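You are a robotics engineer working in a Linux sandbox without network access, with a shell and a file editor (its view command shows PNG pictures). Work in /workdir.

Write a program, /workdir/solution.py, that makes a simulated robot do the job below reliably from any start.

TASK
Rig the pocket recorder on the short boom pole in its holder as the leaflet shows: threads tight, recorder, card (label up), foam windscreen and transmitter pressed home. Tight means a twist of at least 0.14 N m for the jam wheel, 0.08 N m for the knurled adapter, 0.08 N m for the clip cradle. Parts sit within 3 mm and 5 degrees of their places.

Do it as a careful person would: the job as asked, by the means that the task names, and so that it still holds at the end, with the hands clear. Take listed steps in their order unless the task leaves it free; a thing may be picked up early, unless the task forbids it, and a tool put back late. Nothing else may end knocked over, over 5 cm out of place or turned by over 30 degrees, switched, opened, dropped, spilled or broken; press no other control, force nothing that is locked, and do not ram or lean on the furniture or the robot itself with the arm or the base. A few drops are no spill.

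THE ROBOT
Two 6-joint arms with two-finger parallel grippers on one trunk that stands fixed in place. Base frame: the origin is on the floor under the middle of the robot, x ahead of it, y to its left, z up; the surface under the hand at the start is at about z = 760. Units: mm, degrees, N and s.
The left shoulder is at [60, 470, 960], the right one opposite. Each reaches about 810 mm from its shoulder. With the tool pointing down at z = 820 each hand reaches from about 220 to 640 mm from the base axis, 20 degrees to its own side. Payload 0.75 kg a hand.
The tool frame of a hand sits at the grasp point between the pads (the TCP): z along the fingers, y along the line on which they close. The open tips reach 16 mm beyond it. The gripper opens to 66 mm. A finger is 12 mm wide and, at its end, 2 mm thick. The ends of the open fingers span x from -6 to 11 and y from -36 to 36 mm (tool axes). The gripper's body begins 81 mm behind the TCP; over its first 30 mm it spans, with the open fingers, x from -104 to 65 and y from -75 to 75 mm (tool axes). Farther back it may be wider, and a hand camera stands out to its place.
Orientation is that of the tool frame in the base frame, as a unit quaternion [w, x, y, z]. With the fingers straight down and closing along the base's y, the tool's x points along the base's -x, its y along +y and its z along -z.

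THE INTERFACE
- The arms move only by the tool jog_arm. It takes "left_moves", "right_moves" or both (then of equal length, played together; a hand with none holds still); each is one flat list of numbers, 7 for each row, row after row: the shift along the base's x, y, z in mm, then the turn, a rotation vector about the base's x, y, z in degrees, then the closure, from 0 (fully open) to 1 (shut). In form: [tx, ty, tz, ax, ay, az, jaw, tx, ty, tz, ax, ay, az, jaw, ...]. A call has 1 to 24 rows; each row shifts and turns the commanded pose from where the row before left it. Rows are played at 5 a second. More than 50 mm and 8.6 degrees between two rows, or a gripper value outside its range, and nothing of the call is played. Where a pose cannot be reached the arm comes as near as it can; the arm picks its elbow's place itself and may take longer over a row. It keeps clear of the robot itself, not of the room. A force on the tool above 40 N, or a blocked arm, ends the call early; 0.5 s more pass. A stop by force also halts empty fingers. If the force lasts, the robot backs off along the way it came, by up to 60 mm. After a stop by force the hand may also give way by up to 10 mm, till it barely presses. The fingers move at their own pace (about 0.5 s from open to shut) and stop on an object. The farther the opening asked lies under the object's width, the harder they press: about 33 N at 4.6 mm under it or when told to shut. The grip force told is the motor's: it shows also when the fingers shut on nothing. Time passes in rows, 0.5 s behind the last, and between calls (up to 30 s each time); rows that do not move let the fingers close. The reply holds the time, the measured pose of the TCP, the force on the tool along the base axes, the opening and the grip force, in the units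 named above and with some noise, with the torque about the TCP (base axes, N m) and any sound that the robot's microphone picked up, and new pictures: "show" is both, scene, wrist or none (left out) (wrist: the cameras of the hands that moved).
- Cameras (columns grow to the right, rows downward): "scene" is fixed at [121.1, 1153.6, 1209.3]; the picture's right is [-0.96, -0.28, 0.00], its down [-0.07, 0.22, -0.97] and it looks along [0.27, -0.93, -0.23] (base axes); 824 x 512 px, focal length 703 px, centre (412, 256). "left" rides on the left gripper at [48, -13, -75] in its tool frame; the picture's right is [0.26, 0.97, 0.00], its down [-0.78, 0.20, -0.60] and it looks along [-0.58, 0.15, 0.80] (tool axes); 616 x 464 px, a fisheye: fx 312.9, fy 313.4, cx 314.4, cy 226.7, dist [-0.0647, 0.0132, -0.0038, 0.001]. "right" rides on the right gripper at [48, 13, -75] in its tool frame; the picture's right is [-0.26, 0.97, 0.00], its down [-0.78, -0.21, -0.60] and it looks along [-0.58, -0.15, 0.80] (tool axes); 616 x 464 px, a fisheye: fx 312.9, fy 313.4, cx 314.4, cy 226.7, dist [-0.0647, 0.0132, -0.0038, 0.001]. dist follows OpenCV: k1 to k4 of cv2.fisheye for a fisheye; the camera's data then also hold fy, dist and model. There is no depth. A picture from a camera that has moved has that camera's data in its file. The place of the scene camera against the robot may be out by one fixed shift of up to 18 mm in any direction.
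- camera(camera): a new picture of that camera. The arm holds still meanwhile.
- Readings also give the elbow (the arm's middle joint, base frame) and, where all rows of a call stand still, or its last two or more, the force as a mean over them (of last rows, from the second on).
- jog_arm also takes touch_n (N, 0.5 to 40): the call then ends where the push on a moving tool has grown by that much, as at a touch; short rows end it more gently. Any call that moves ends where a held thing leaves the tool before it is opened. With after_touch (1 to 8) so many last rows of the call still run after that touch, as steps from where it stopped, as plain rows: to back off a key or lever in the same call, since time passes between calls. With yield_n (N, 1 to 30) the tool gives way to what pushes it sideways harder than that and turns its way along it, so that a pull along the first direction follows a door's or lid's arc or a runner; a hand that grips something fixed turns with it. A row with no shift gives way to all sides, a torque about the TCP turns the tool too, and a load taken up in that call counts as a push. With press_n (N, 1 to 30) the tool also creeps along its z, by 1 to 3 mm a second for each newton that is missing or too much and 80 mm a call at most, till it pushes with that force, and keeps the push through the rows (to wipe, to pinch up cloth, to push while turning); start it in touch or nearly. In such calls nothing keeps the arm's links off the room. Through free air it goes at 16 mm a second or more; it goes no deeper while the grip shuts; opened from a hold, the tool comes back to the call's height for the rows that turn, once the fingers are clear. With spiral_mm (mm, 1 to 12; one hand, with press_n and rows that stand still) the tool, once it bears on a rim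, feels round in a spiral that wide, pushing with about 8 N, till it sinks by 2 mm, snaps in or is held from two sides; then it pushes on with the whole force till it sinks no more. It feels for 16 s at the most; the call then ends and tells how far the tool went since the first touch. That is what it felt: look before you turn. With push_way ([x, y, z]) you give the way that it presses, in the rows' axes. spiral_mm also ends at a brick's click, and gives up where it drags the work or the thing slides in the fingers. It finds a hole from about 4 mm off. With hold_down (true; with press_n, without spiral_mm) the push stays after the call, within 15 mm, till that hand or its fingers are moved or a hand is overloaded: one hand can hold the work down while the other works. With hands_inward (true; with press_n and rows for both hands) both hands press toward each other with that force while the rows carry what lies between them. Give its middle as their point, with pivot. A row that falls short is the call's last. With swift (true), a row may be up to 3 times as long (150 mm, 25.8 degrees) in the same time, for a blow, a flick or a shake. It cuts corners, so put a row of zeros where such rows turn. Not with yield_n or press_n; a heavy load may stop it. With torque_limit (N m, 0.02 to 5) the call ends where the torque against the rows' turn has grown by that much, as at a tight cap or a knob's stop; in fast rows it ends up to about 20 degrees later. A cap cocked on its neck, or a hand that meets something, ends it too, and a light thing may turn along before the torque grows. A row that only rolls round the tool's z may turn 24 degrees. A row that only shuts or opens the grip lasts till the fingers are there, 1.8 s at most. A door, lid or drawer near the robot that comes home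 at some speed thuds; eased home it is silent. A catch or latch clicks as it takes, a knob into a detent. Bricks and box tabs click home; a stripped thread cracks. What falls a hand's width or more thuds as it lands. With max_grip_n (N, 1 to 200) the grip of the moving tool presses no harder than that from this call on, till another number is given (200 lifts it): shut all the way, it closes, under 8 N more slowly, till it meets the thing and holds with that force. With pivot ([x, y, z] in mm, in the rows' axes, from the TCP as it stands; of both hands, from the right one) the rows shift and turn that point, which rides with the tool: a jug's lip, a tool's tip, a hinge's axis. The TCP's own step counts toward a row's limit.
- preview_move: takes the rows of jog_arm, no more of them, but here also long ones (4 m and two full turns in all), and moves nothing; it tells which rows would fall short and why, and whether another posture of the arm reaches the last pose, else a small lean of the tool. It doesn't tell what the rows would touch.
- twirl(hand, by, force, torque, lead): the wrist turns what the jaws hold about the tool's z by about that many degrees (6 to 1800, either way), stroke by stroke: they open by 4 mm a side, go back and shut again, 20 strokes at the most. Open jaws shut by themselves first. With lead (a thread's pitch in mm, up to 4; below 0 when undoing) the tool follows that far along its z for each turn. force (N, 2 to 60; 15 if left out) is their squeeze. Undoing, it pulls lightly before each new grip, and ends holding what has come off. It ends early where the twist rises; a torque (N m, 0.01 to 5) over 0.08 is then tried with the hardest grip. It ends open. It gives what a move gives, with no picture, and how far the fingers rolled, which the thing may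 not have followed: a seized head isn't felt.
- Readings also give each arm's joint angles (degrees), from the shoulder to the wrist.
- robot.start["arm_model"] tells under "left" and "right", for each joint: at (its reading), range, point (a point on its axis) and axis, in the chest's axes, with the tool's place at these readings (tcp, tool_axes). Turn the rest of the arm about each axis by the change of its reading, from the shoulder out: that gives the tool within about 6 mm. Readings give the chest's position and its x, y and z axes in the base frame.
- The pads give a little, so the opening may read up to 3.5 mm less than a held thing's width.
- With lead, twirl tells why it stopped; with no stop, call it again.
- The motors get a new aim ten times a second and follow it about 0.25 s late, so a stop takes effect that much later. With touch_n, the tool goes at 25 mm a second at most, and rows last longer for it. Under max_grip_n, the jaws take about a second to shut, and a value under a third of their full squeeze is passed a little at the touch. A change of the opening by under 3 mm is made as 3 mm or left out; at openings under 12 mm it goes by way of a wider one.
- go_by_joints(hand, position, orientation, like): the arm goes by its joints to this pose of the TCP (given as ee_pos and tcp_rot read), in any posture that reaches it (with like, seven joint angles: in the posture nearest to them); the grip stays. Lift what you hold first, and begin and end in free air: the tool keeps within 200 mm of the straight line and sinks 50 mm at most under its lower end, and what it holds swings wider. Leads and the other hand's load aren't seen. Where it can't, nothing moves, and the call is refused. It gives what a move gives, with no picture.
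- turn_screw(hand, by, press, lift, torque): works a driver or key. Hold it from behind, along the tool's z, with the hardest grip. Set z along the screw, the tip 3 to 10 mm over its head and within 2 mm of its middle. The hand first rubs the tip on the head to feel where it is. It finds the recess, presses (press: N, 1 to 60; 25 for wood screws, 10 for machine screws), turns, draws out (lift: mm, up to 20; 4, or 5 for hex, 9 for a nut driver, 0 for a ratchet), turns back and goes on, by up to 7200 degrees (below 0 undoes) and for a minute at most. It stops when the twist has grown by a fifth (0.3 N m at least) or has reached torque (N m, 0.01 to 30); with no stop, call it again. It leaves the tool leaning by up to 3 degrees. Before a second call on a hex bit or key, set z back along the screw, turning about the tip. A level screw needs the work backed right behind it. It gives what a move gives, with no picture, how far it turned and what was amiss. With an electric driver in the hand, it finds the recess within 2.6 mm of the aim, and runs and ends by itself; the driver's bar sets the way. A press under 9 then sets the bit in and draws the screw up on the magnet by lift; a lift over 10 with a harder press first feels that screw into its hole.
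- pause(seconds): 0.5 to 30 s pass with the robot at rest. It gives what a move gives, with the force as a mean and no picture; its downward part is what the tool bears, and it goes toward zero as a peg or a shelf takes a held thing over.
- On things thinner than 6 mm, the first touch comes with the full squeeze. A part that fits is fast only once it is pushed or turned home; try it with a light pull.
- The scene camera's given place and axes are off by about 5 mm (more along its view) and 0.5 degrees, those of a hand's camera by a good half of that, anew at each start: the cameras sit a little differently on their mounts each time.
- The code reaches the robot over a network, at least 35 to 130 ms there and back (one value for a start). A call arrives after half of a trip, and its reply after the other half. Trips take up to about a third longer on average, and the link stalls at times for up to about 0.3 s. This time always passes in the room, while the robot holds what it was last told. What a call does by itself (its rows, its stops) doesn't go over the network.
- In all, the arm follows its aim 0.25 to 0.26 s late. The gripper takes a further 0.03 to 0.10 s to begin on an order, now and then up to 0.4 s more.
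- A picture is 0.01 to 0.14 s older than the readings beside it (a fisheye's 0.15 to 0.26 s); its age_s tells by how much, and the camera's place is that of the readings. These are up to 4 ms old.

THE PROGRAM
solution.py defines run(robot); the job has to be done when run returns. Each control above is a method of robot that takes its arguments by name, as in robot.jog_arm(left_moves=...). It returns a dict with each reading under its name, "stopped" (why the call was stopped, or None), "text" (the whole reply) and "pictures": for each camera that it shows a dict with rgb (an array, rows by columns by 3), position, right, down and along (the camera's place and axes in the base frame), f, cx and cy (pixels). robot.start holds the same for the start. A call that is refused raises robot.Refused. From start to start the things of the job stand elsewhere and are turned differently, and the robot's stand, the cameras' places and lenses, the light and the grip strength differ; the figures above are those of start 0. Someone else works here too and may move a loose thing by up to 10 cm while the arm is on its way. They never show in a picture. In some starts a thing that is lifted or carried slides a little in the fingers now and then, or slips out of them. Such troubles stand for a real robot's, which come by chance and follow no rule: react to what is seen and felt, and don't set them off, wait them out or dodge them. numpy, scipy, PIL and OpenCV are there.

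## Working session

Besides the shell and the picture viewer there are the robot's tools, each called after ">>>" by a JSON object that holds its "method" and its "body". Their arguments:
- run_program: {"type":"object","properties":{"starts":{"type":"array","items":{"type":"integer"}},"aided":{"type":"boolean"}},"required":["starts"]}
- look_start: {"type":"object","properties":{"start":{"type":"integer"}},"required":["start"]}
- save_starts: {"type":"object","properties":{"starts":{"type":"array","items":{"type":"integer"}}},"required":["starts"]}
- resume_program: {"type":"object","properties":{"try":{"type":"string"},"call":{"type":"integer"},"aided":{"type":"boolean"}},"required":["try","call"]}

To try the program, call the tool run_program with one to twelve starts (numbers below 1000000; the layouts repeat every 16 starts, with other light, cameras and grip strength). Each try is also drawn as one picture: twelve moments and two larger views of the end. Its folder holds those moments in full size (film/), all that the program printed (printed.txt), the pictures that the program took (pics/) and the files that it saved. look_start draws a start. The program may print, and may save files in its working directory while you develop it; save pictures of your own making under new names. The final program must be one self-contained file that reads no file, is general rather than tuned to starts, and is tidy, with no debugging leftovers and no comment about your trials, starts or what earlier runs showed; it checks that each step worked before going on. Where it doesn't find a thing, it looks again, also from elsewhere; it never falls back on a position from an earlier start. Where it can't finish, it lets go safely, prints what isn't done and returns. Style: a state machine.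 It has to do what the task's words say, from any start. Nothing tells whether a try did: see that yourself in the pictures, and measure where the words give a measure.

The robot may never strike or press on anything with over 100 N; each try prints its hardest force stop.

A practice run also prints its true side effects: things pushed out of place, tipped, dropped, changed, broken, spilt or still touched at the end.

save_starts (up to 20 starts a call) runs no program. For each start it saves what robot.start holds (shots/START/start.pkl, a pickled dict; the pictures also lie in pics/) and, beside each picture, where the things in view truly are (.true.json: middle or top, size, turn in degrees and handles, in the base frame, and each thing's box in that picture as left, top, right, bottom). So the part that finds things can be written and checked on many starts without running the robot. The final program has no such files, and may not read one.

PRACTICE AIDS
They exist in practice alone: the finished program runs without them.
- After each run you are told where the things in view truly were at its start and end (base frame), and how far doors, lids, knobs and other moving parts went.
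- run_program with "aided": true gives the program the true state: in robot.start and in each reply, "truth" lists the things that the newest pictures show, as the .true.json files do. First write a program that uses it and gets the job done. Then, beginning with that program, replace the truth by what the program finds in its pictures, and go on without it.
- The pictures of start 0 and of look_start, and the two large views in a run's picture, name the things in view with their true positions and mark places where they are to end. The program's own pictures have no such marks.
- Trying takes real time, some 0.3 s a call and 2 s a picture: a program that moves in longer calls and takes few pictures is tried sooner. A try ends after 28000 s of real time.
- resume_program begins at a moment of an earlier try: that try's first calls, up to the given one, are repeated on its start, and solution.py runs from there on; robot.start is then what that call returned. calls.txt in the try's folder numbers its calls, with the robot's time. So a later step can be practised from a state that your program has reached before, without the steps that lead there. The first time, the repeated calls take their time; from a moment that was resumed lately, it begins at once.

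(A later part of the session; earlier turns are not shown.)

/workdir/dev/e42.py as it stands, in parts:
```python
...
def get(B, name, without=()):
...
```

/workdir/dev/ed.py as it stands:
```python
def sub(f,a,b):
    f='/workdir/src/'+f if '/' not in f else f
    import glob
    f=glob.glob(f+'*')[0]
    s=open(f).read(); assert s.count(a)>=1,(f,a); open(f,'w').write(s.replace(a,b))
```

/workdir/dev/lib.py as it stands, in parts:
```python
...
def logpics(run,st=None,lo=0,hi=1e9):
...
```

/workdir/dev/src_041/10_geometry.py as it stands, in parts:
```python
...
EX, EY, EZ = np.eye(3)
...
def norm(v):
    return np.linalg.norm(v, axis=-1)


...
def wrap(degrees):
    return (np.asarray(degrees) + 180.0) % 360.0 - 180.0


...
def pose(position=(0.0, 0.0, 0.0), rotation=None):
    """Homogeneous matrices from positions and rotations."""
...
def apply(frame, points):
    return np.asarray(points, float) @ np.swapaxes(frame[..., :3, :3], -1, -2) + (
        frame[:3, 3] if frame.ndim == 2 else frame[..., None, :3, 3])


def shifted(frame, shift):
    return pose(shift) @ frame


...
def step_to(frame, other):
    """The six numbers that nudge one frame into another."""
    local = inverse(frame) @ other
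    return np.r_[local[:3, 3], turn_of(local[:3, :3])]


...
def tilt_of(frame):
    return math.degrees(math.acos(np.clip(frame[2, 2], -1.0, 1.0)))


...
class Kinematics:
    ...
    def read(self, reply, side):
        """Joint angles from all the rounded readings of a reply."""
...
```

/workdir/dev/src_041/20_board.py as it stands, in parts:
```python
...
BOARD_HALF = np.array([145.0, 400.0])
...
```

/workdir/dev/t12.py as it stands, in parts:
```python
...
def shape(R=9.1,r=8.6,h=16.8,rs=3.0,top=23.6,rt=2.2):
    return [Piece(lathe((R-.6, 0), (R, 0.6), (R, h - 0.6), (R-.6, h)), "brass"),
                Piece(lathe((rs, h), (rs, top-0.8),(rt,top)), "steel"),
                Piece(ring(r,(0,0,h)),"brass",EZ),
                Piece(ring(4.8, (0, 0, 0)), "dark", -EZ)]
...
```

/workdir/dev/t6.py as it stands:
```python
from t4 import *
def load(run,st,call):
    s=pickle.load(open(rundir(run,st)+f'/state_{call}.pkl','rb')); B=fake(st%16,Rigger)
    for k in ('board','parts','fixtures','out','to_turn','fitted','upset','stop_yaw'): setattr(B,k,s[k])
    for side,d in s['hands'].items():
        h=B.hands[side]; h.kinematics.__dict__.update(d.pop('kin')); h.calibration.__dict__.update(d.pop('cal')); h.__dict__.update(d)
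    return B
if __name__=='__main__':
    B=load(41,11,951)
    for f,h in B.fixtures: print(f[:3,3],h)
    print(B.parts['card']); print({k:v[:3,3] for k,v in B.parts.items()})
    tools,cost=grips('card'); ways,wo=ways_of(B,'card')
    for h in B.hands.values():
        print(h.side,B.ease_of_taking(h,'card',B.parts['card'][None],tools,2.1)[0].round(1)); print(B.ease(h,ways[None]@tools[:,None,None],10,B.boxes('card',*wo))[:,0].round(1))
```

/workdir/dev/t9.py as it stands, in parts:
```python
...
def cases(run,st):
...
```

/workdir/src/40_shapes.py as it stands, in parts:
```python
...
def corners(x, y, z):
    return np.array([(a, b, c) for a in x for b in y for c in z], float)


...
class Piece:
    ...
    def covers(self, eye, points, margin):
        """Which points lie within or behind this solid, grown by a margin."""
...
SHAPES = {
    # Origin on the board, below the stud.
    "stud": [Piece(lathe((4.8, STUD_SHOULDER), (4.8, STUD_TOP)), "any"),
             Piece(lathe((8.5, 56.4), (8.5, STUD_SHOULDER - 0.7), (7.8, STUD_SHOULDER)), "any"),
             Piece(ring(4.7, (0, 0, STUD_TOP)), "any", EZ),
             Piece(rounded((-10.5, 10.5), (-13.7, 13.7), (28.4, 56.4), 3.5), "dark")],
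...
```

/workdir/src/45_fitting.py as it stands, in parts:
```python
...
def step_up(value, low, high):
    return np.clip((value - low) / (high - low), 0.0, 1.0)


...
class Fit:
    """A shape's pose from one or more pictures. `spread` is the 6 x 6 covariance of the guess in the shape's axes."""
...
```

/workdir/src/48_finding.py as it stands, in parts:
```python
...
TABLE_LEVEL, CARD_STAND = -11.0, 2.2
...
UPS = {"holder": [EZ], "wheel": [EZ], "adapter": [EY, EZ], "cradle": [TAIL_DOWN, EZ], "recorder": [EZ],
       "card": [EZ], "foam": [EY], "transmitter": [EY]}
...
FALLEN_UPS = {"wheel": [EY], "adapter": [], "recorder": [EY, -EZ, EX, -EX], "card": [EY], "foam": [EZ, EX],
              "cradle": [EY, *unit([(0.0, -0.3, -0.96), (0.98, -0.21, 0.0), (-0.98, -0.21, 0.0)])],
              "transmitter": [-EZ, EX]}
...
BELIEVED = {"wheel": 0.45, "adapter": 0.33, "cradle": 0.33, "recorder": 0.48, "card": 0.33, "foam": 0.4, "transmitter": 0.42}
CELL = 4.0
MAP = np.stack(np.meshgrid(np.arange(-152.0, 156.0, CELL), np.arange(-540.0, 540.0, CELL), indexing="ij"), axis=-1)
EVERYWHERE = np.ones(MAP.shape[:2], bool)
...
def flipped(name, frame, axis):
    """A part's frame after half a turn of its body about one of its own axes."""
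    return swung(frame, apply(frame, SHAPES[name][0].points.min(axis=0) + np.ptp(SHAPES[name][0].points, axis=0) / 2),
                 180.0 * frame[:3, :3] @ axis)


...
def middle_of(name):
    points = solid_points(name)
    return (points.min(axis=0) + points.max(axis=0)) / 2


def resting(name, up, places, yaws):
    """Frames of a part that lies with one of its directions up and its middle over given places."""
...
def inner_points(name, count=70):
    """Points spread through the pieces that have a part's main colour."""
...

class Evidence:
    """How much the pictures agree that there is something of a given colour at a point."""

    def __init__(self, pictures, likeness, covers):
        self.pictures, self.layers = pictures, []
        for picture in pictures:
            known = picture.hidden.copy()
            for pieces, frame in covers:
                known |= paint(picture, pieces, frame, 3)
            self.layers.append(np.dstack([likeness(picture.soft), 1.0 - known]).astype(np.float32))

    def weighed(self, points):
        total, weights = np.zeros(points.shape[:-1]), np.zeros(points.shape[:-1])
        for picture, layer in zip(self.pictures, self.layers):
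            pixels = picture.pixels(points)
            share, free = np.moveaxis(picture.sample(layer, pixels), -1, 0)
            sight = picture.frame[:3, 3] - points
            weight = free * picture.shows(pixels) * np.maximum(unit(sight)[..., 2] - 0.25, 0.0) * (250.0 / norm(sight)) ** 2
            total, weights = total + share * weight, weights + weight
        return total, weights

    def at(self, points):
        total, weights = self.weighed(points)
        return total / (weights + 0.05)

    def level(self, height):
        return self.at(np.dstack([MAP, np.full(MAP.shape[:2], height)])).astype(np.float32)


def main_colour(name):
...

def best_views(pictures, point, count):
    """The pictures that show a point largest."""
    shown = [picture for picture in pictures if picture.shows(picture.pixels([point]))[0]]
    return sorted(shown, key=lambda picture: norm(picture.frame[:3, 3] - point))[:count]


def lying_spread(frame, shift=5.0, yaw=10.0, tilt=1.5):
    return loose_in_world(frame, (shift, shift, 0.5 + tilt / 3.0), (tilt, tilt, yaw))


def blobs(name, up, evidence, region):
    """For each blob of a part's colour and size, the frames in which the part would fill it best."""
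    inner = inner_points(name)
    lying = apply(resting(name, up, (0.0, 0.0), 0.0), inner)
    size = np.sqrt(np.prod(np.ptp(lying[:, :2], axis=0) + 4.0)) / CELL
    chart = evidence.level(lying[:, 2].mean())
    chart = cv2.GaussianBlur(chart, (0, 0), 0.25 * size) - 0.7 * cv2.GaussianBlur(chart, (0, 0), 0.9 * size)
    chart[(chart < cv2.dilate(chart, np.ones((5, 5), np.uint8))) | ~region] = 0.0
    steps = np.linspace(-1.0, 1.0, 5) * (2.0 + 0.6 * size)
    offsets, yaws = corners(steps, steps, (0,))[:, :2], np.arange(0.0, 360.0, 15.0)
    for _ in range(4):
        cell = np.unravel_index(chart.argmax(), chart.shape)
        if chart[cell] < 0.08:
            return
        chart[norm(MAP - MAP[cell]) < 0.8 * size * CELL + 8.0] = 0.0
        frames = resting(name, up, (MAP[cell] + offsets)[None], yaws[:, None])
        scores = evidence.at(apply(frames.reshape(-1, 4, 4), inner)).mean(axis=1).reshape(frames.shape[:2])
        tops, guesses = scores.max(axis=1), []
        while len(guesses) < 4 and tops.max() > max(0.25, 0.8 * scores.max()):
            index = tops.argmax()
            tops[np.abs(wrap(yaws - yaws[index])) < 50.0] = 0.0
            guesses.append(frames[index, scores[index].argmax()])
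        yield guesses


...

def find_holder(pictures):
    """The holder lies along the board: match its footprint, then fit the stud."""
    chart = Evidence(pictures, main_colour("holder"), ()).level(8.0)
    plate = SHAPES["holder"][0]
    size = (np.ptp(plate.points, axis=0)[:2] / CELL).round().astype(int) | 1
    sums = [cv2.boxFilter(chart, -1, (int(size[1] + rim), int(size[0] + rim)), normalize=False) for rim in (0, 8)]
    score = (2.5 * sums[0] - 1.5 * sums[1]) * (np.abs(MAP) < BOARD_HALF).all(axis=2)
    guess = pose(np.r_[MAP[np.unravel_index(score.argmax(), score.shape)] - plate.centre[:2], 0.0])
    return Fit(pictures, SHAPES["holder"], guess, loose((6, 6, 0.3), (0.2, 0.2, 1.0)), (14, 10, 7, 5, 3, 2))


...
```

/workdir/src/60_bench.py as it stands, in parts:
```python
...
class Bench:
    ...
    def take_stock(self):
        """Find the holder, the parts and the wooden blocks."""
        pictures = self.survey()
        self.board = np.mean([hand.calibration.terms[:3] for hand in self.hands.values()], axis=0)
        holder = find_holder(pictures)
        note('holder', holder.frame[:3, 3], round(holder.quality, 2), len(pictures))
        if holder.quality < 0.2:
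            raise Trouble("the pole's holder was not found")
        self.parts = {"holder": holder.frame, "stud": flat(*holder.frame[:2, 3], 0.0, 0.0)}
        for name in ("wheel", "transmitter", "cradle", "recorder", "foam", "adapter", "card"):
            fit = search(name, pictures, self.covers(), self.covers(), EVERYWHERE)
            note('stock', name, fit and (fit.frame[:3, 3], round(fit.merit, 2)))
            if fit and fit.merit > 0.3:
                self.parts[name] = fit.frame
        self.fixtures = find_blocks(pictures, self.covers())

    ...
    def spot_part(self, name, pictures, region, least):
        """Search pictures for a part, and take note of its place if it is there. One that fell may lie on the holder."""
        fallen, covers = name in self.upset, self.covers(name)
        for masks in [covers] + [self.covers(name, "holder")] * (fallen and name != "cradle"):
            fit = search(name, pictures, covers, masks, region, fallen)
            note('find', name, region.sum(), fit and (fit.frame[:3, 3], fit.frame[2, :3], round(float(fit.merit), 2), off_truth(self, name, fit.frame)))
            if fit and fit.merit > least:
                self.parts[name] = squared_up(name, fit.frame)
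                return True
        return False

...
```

View /workdir/pics/a.png

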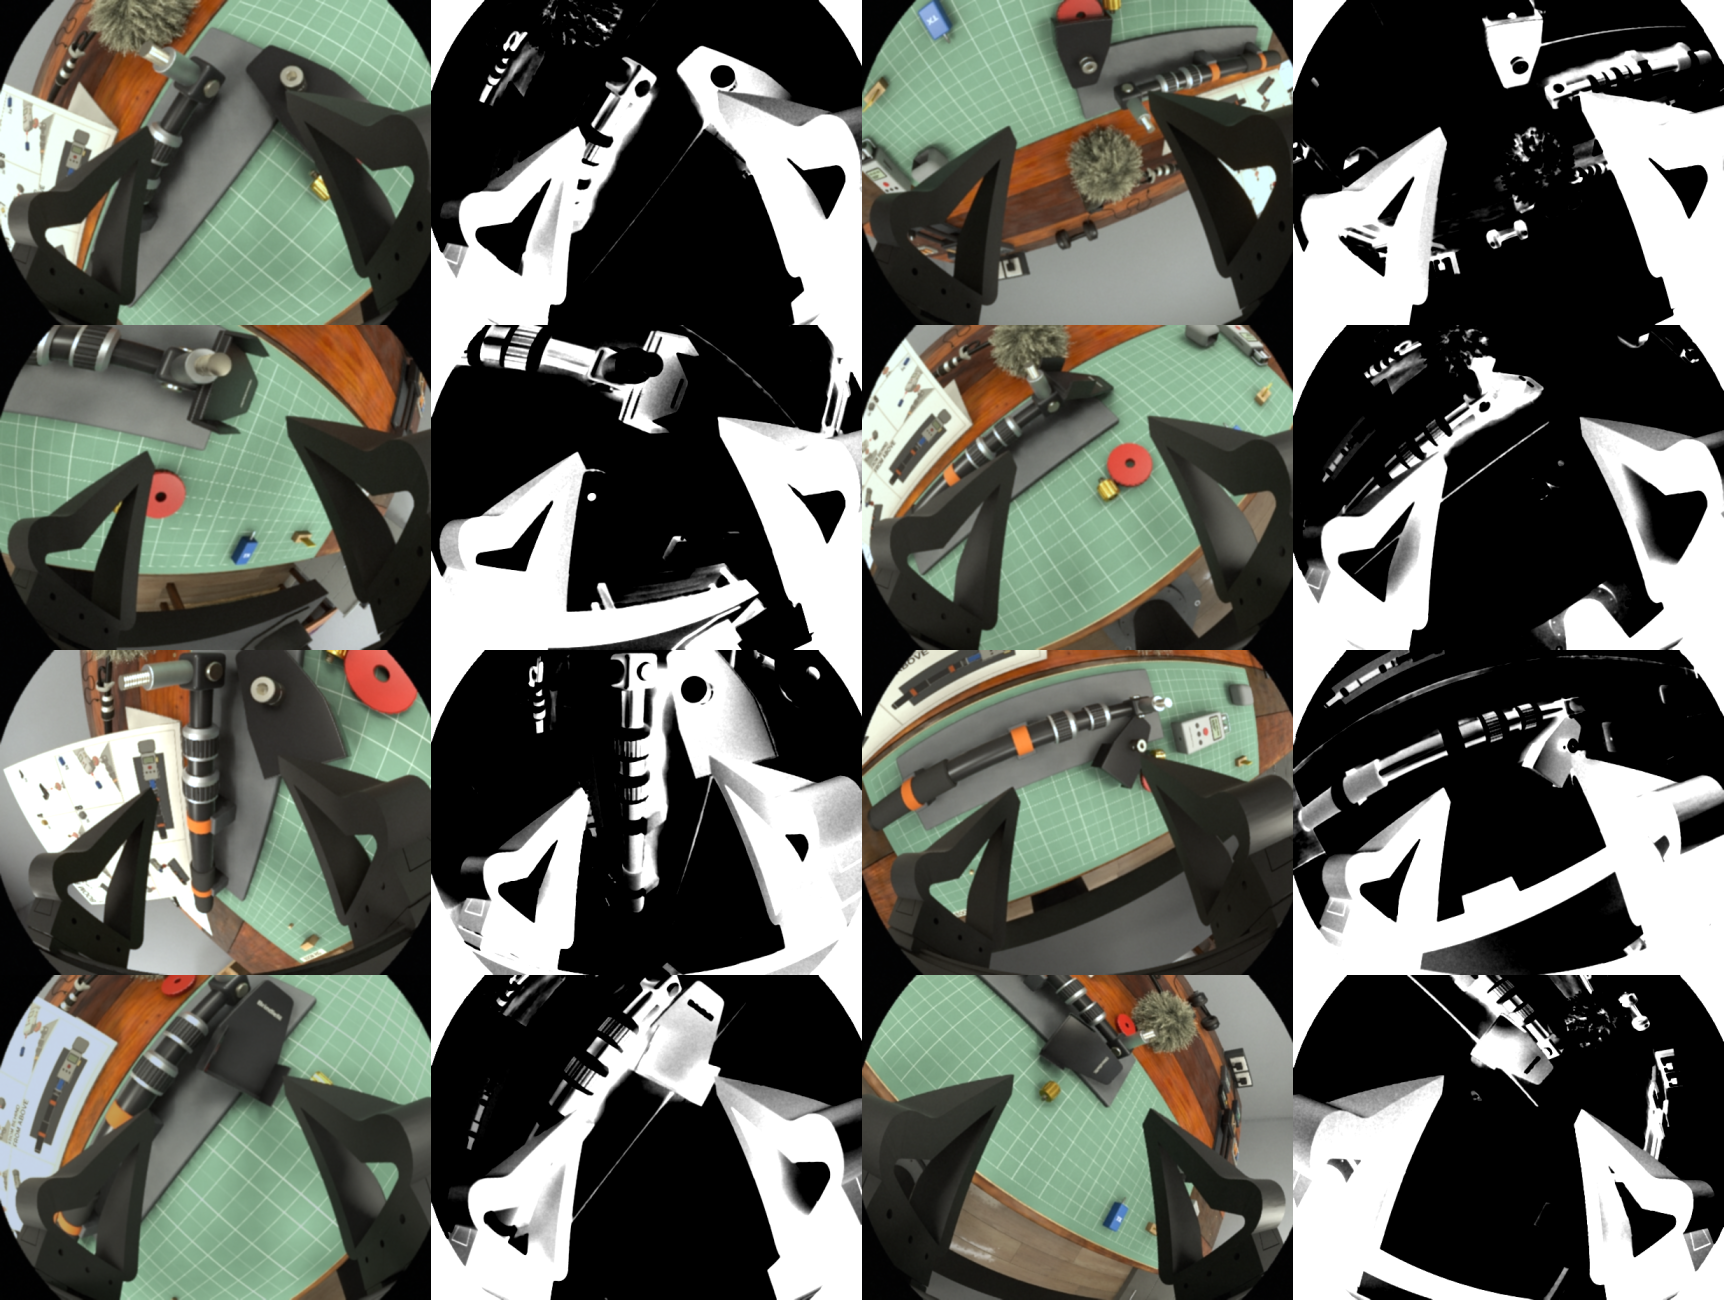

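```bash
cd /workdir/dev; cat > e.py <<'E'
from ed import sub
s=open('/workdir/src/48_finding.py').read()
a,b=s.index('def blobs('),s.index('def find_holder(')
s=s[:a]+'''def blobs(lying, evidence, region, count):
    """The places where the map shows blobs like that of some points, best first."""
    size = np.sqrt(np.prod(np.ptp(lying[:, :2], axis=0) + 4.0)) / CELL
    chart = evidence.level(lying[:, 2].mean())
    chart = cv2.GaussianBlur(chart, (0, 0), 0.25 * size) - 0.7 * cv2.GaussianBlur(chart, (0, 0), 0.9 * size)
    chart[(chart < cv2.dilate(chart, np.ones((5, 5), np.uint8))) | ~region] = 0.0
    for _ in range(count):
        cell = np.unravel_index(chart.argmax(), chart.shape)
        if chart[cell] < 0.08:
            return
        chart[norm(MAP - MAP[cell]) < 0.8 * size * CELL + 8.0] = 0.0
        yield MAP[cell]


def lying_guesses(name, up, evidence, place):
    """The frames in which a part at rest near a place would best fill what shows of its colour."""
    inner = inner_points(name)
    steps = np.linspace(-1.0, 1.0, 5) * (2.0 + 0.15 * np.ptp(inner, axis=0).max())
    yaws = np.arange(0.0, 360.0, 15.0)
    frames = resting(name, up, (place + corners(steps, steps, (0,))[:, :2])[None], yaws[:, None])
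    scores = evidence.at(apply(frames.reshape(-1, 4, 4), inner)).mean(axis=1).reshape(frames.shape[:2])
    tops, guesses = scores.max(axis=1), []
    while len(guesses) < 4 and tops.max() > max(0.25, 0.8 * scores.max()):
        index = tops.argmax()
        tops[np.abs(wrap(yaws - yaws[index])) < 50.0] = 0.0
        guesses.append(frames[index, scores[index].argmax()])
    return guesses


def leaning_guesses(name, evidence, place, covers):
    """The same for a part in any attitude: many random frames climb to their best fill."""
    def scored(middles, turns):
        cloud = middles[:, None] + (points - middle_of(name)) @ np.swapaxes(turns, 1, 2)
        floor = np.where((np.abs(cloud[..., :2]) < BOARD_HALF).all(axis=2), 0.0, TABLE_LEVEL)
        return evidence.at(cloud).mean(axis=1) - 0.01 * np.maximum(floor - cloud[..., 2], 0.0).max(axis=1)

    random, points = np.random.default_rng(0), outer_points(name)
    size = np.ptp(points, axis=0).max()
    turns = Rotation.from_quat(random.normal(size=(6000, 4))).as_matrix()
    middles = np.c_[place + random.normal(0.0, 0.12 * size, (6000, 2)), random.uniform(-5.0, 15.0 + 0.5 * size, 6000)]
    best = np.argsort(-scored(middles, turns))[:48]
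    middles, turns = middles[best], turns[best]
    for reach in (1.0, 0.8, 0.6, 0.5, 0.4, 0.3, 0.2):
        steps = reach * random.normal(size=(48, 40, 6)) * (np.arange(40) > 0)[:, None]
        middles = (middles[:, None] + 0.05 * size * steps[..., :3]).reshape(-1, 3)
        turns = Rotation.from_rotvec(0.2 * steps[..., 3:].reshape(-1, 3)).as_matrix() @ np.repeat(turns, 40, axis=0)
        scores = scored(middles, turns)
        best = 40 * np.arange(48) + scores.reshape(48, 40).argmax(axis=1)
        middles, turns, scores = middles[best], turns[best], scores[best]
    guesses = []
    for index in np.argsort(-scores):
        frame = pose(middles[index] - turns[index] @ middle_of(name), turns[index])
        if scores[index] > 0.3 and all(norm(step_to(other, frame)[3:]) > 15.0 for other in guesses):
            guesses.append(frame)
    return guesses[:16]


def search(name, pictures, covers, evidence, region, fallen=False):
    """The best fit of a part to the blobs of its colour in a region of the map.
    A part that has `fallen` may lie on any side, and may lean on something."""
    def fitted(guess, tilt):
        fit = Fit(best_views(pictures, apply(guess, middle_of(name)), 4), SHAPES[name], guess,
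                  lying_spread(guess, 6.0, 15.0, tilt), (14, 10, 7, 5, 3, 2, 2), covers)
        total, weights = evidence.weighed(apply(fit.frame, inner))
        filled = (total.mean() + 0.01) / (weights.mean() + 0.06)
        fit.merit, fit.tilt = fit.quality * min(1.0, 1.5 * filled, 2.5 * fit.seen) - 0.04 * (tilt > 1.5), tilt
        return fit

    def sure():
        return any(fit.merit > BELIEVED[name] + 0.2 for fit in fits)

    inner, fits = inner_points(name), []
    for up in UPS[name] + FALLEN_UPS[name] * fallen:
        for place in blobs(apply(resting(name, up, (0.0, 0.0), 0.0), inner), evidence, region, 3):
            fits += [fitted(guess, 1.5) for guess in lying_guesses(name, up, evidence, place)]
            if sure():
                break
    if fallen and not sure():
        raised = apply(resting(name, FALLEN_UPS[name][0] if name == "card" else UPS[name][0], (0.0, 0.0), 0.0), inner) + 8.0 * EZ
        for place in blobs(raised, evidence, region, 2):
            fits += [fitted(guess, 12.0) for guess in leaning_guesses(name, evidence, place, covers)]
    for fit in sorted(fits, key=lambda fit: -fit.merit)[:2]:
        if not sure():
            shifts = 0.1 * np.ptp(inner, axis=0).max() * np.vstack([0 * EX, fit.frame[:3, :3].T, -fit.frame[:3, :3].T])
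            fits += [fitted(shifted(fit.frame, shift), 12.0 if fallen else 1.5) for shift in shifts]
            fits += [fitted(flipped(name, fit.frame, axis), fit.tilt) for axis in (np.eye(3) if fallen else [fit.frame[2, :3]])]
    return max(fits, key=lambda fit: fit.merit, default=None)


'''+s[b:]
s=s.replace('np.arange(-152.0, 156.0, CELL)','np.arange(-180.0, 240.0, CELL)')
s=s.replace('''class Evidence:''','''def outer_points(name):
    """Points just inside the surface of those pieces, far from each other."""
    cloud = inner_points(name, 1500)
    chosen, away = [], norm(cloud - cloud.mean(axis=0))
    for _ in range(50):
        chosen.append(cloud[away.argmax()])
        away = np.minimum(away, norm(cloud - chosen[-1]))
    return np.array(chosen)


class Evidence:''')
s=s.replace('''def best_views(''','''def blackness(colour):
    return 1.0 - step_up(colour.max(axis=-1), 62.0, 100.0)


def best_views(''')
open('/workdir/src/48_finding.py','w').write(s)
sub('60','''        fallen, covers = name in self.upset, self.covers(name)
        for masks in [covers] + [self.covers(name, "holder")] * (fallen and name != "cradle"):
            fit = search(name, pictures, covers, masks, region, fallen)
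''','''        fallen, covers = name in self.upset, self.covers(name)
        pole = [(SHAPES["holder"][1:], self.parts["holder"])] * (name in ("cradle", "recorder", "foam"))
        on_holder = (blackness if name == "cradle" else main_colour(name), pole + self.covers(name, "holder"))
        for likeness, masks in [(main_colour(name), covers)] + [on_holder] * fallen:
            fit = search(name, pictures, covers, Evidence(pictures, likeness, masks), region, fallen)
''')
sub('60','search(name, pictures, self.covers(), self.covers(), EVERYWHERE)','search(name, pictures, self.covers(), Evidence(pictures, main_colour(name), self.covers()), EVERYWHERE)')
sub('/workdir/dev/t6.py',"'upset','stop_yaw'): setattr(B,k,s[k])","'upset','stop_yaw','searches'): setattr(B,k,s.get(k,getattr(B,k)))")
E
python e.py; cat > t10.py <<'E'
from t9 import *
def note(*a): pass
import lib; lib.note=note
ims=[];lab=[]
for st in (1,11,3):
    for c in cases(42,st):
        name=c['name']
        if len(sys.argv)>1 and name not in sys.argv: continue
        B=load(42,st,c['call']); Ps=logpics(42,st,c['call'],c['call']+20)[:6]
        if len(Ps)<6 and c['ok']: Ps=Ps[:3]
        spot=apply(B.parts[name],middle_of(name)); covers=B.covers(name)
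        pole=[(SHAPES["holder"][1:], B.parts["holder"])] * (name in ("cradle", "recorder", "foam")); out=[]
        for lk,masks in ((main_colour(name),covers),(blackness if name == "cradle" else main_colour(name), pole + B.covers(name, "holder"))):
            t=time.time(); f=search(name,Ps,covers,Evidence(Ps,lk,masks),norm(MAP-spot[:2])<200,True)
            if f: 
                m=apply(f.frame,middle_of(name) if name!='recorder' else (0,0,15)); out.append('%.2f err %3.0f tilt %3.0f/%3.0f %2.0fs'%(f.merit,norm(m-c['at']),tilt_of(f.frame),c['tilt'],time.time()-t))
            else: out.append('none')
        print(st,name,c['call'],len(Ps),' | '.join(out),flush=True)
E
timeout 560 python t10.py cradle recorder foam
```

```text
1 cradle 300 6 0.37 err 157 tilt  82/172 17s | 0.46 err   1 tilt 172/172 17s
1 cradle 662 6 0.23 err 130 tilt  90/ 39 19s | 0.53 err   0 tilt  40/ 39 20s
1 recorder 1666 6 0.65 err   2 tilt  32/ 32 18s | 0.65 err   2 tilt  32/ 32 18s
1 foam 2350 6 0.60 err   2 tilt  90/ 90 10s | 0.60 err   2 tilt  90/ 90 10s
11 cradle 281 6 0.24 err 218 tilt  90/165 17s | 0.22 err 114 tilt  15/165 19s
11 recorder 1225 6 0.66 err   1 tilt 165/165 18s | 0.66 err   1 tilt 165/165 20s
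11 recorder 1322 6 0.28 err 176 tilt  91/ 60 18s | 0.25 err 174 tilt  90/ 60 22s
11 foam 1595 6 0.67 err   2 tilt  70/ 70  8s | 0.67 err   2 tilt  70/ 70  9s
3 cradle 1128 6 0.26 err 193 tilt  90/ 46 11s | 0.53 err   0 tilt  46/ 46 14s
3 recorder 1993 6 0.65 err   0 tilt 180/180 16s | 0.65 err   0 tilt 180/180 18s
3 recorder 2175 3 0.61 err   1 tilt  90/ 90 13s | 0.61 err   1 tilt  90/ 90 13s
3 foam 2266 5 0.54 err   0 tilt  90/ 90  9s | 0.54 err   0 tilt  90/ 90 11s
```

```bash
cd /workdir; wc -l src/*; ls dev | head -100
```

```text
   192 src/10_geometry.py
   239 src/20_board.py
    99 src/30_calibration.py
   143 src/40_shapes.py
   166 src/45_fitting.py
   279 src/48_finding.py
    60 src/50_room.py
   255 src/55_hand.py
   265 src/60_bench.py
   320 src/70_handling.py
   273 src/80_rigging.py
   257 src/85_pressing.py
    53 src/90_machine.py
  2601 total
arm0.py
base.py
build.py
d.sh
e.py
e1.py
e10.py
e11.py
e12.py
e13.py
e14.py
e15.py
e16.py
e17.py
e18.py
e19.py
e2.py
e3.py
e4.py
e40.py
e42.py
e5.py
e6.py
e7.py
e8.py
e9.py
ebrace.py
ed.py
grid0.py
grid1.py
grid2.py
lib.py
loc004.pkl
n.sh
p1.py
rec.py
s.sh
shapefit.py
src_036
src_039
src_041
t1.py
t10.py
t11.py
t12.py
t13.py
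t14.py
t15.py
t16.py
t17.py
t18.py
t19.py
t2.py
t20.py
t21.py
t22.py
t23.py
t24.py
t25.py
t3.py
t4.py
t5.py
t6.py
t7.py
t8.py
t9.py
tools.py
x.py
```

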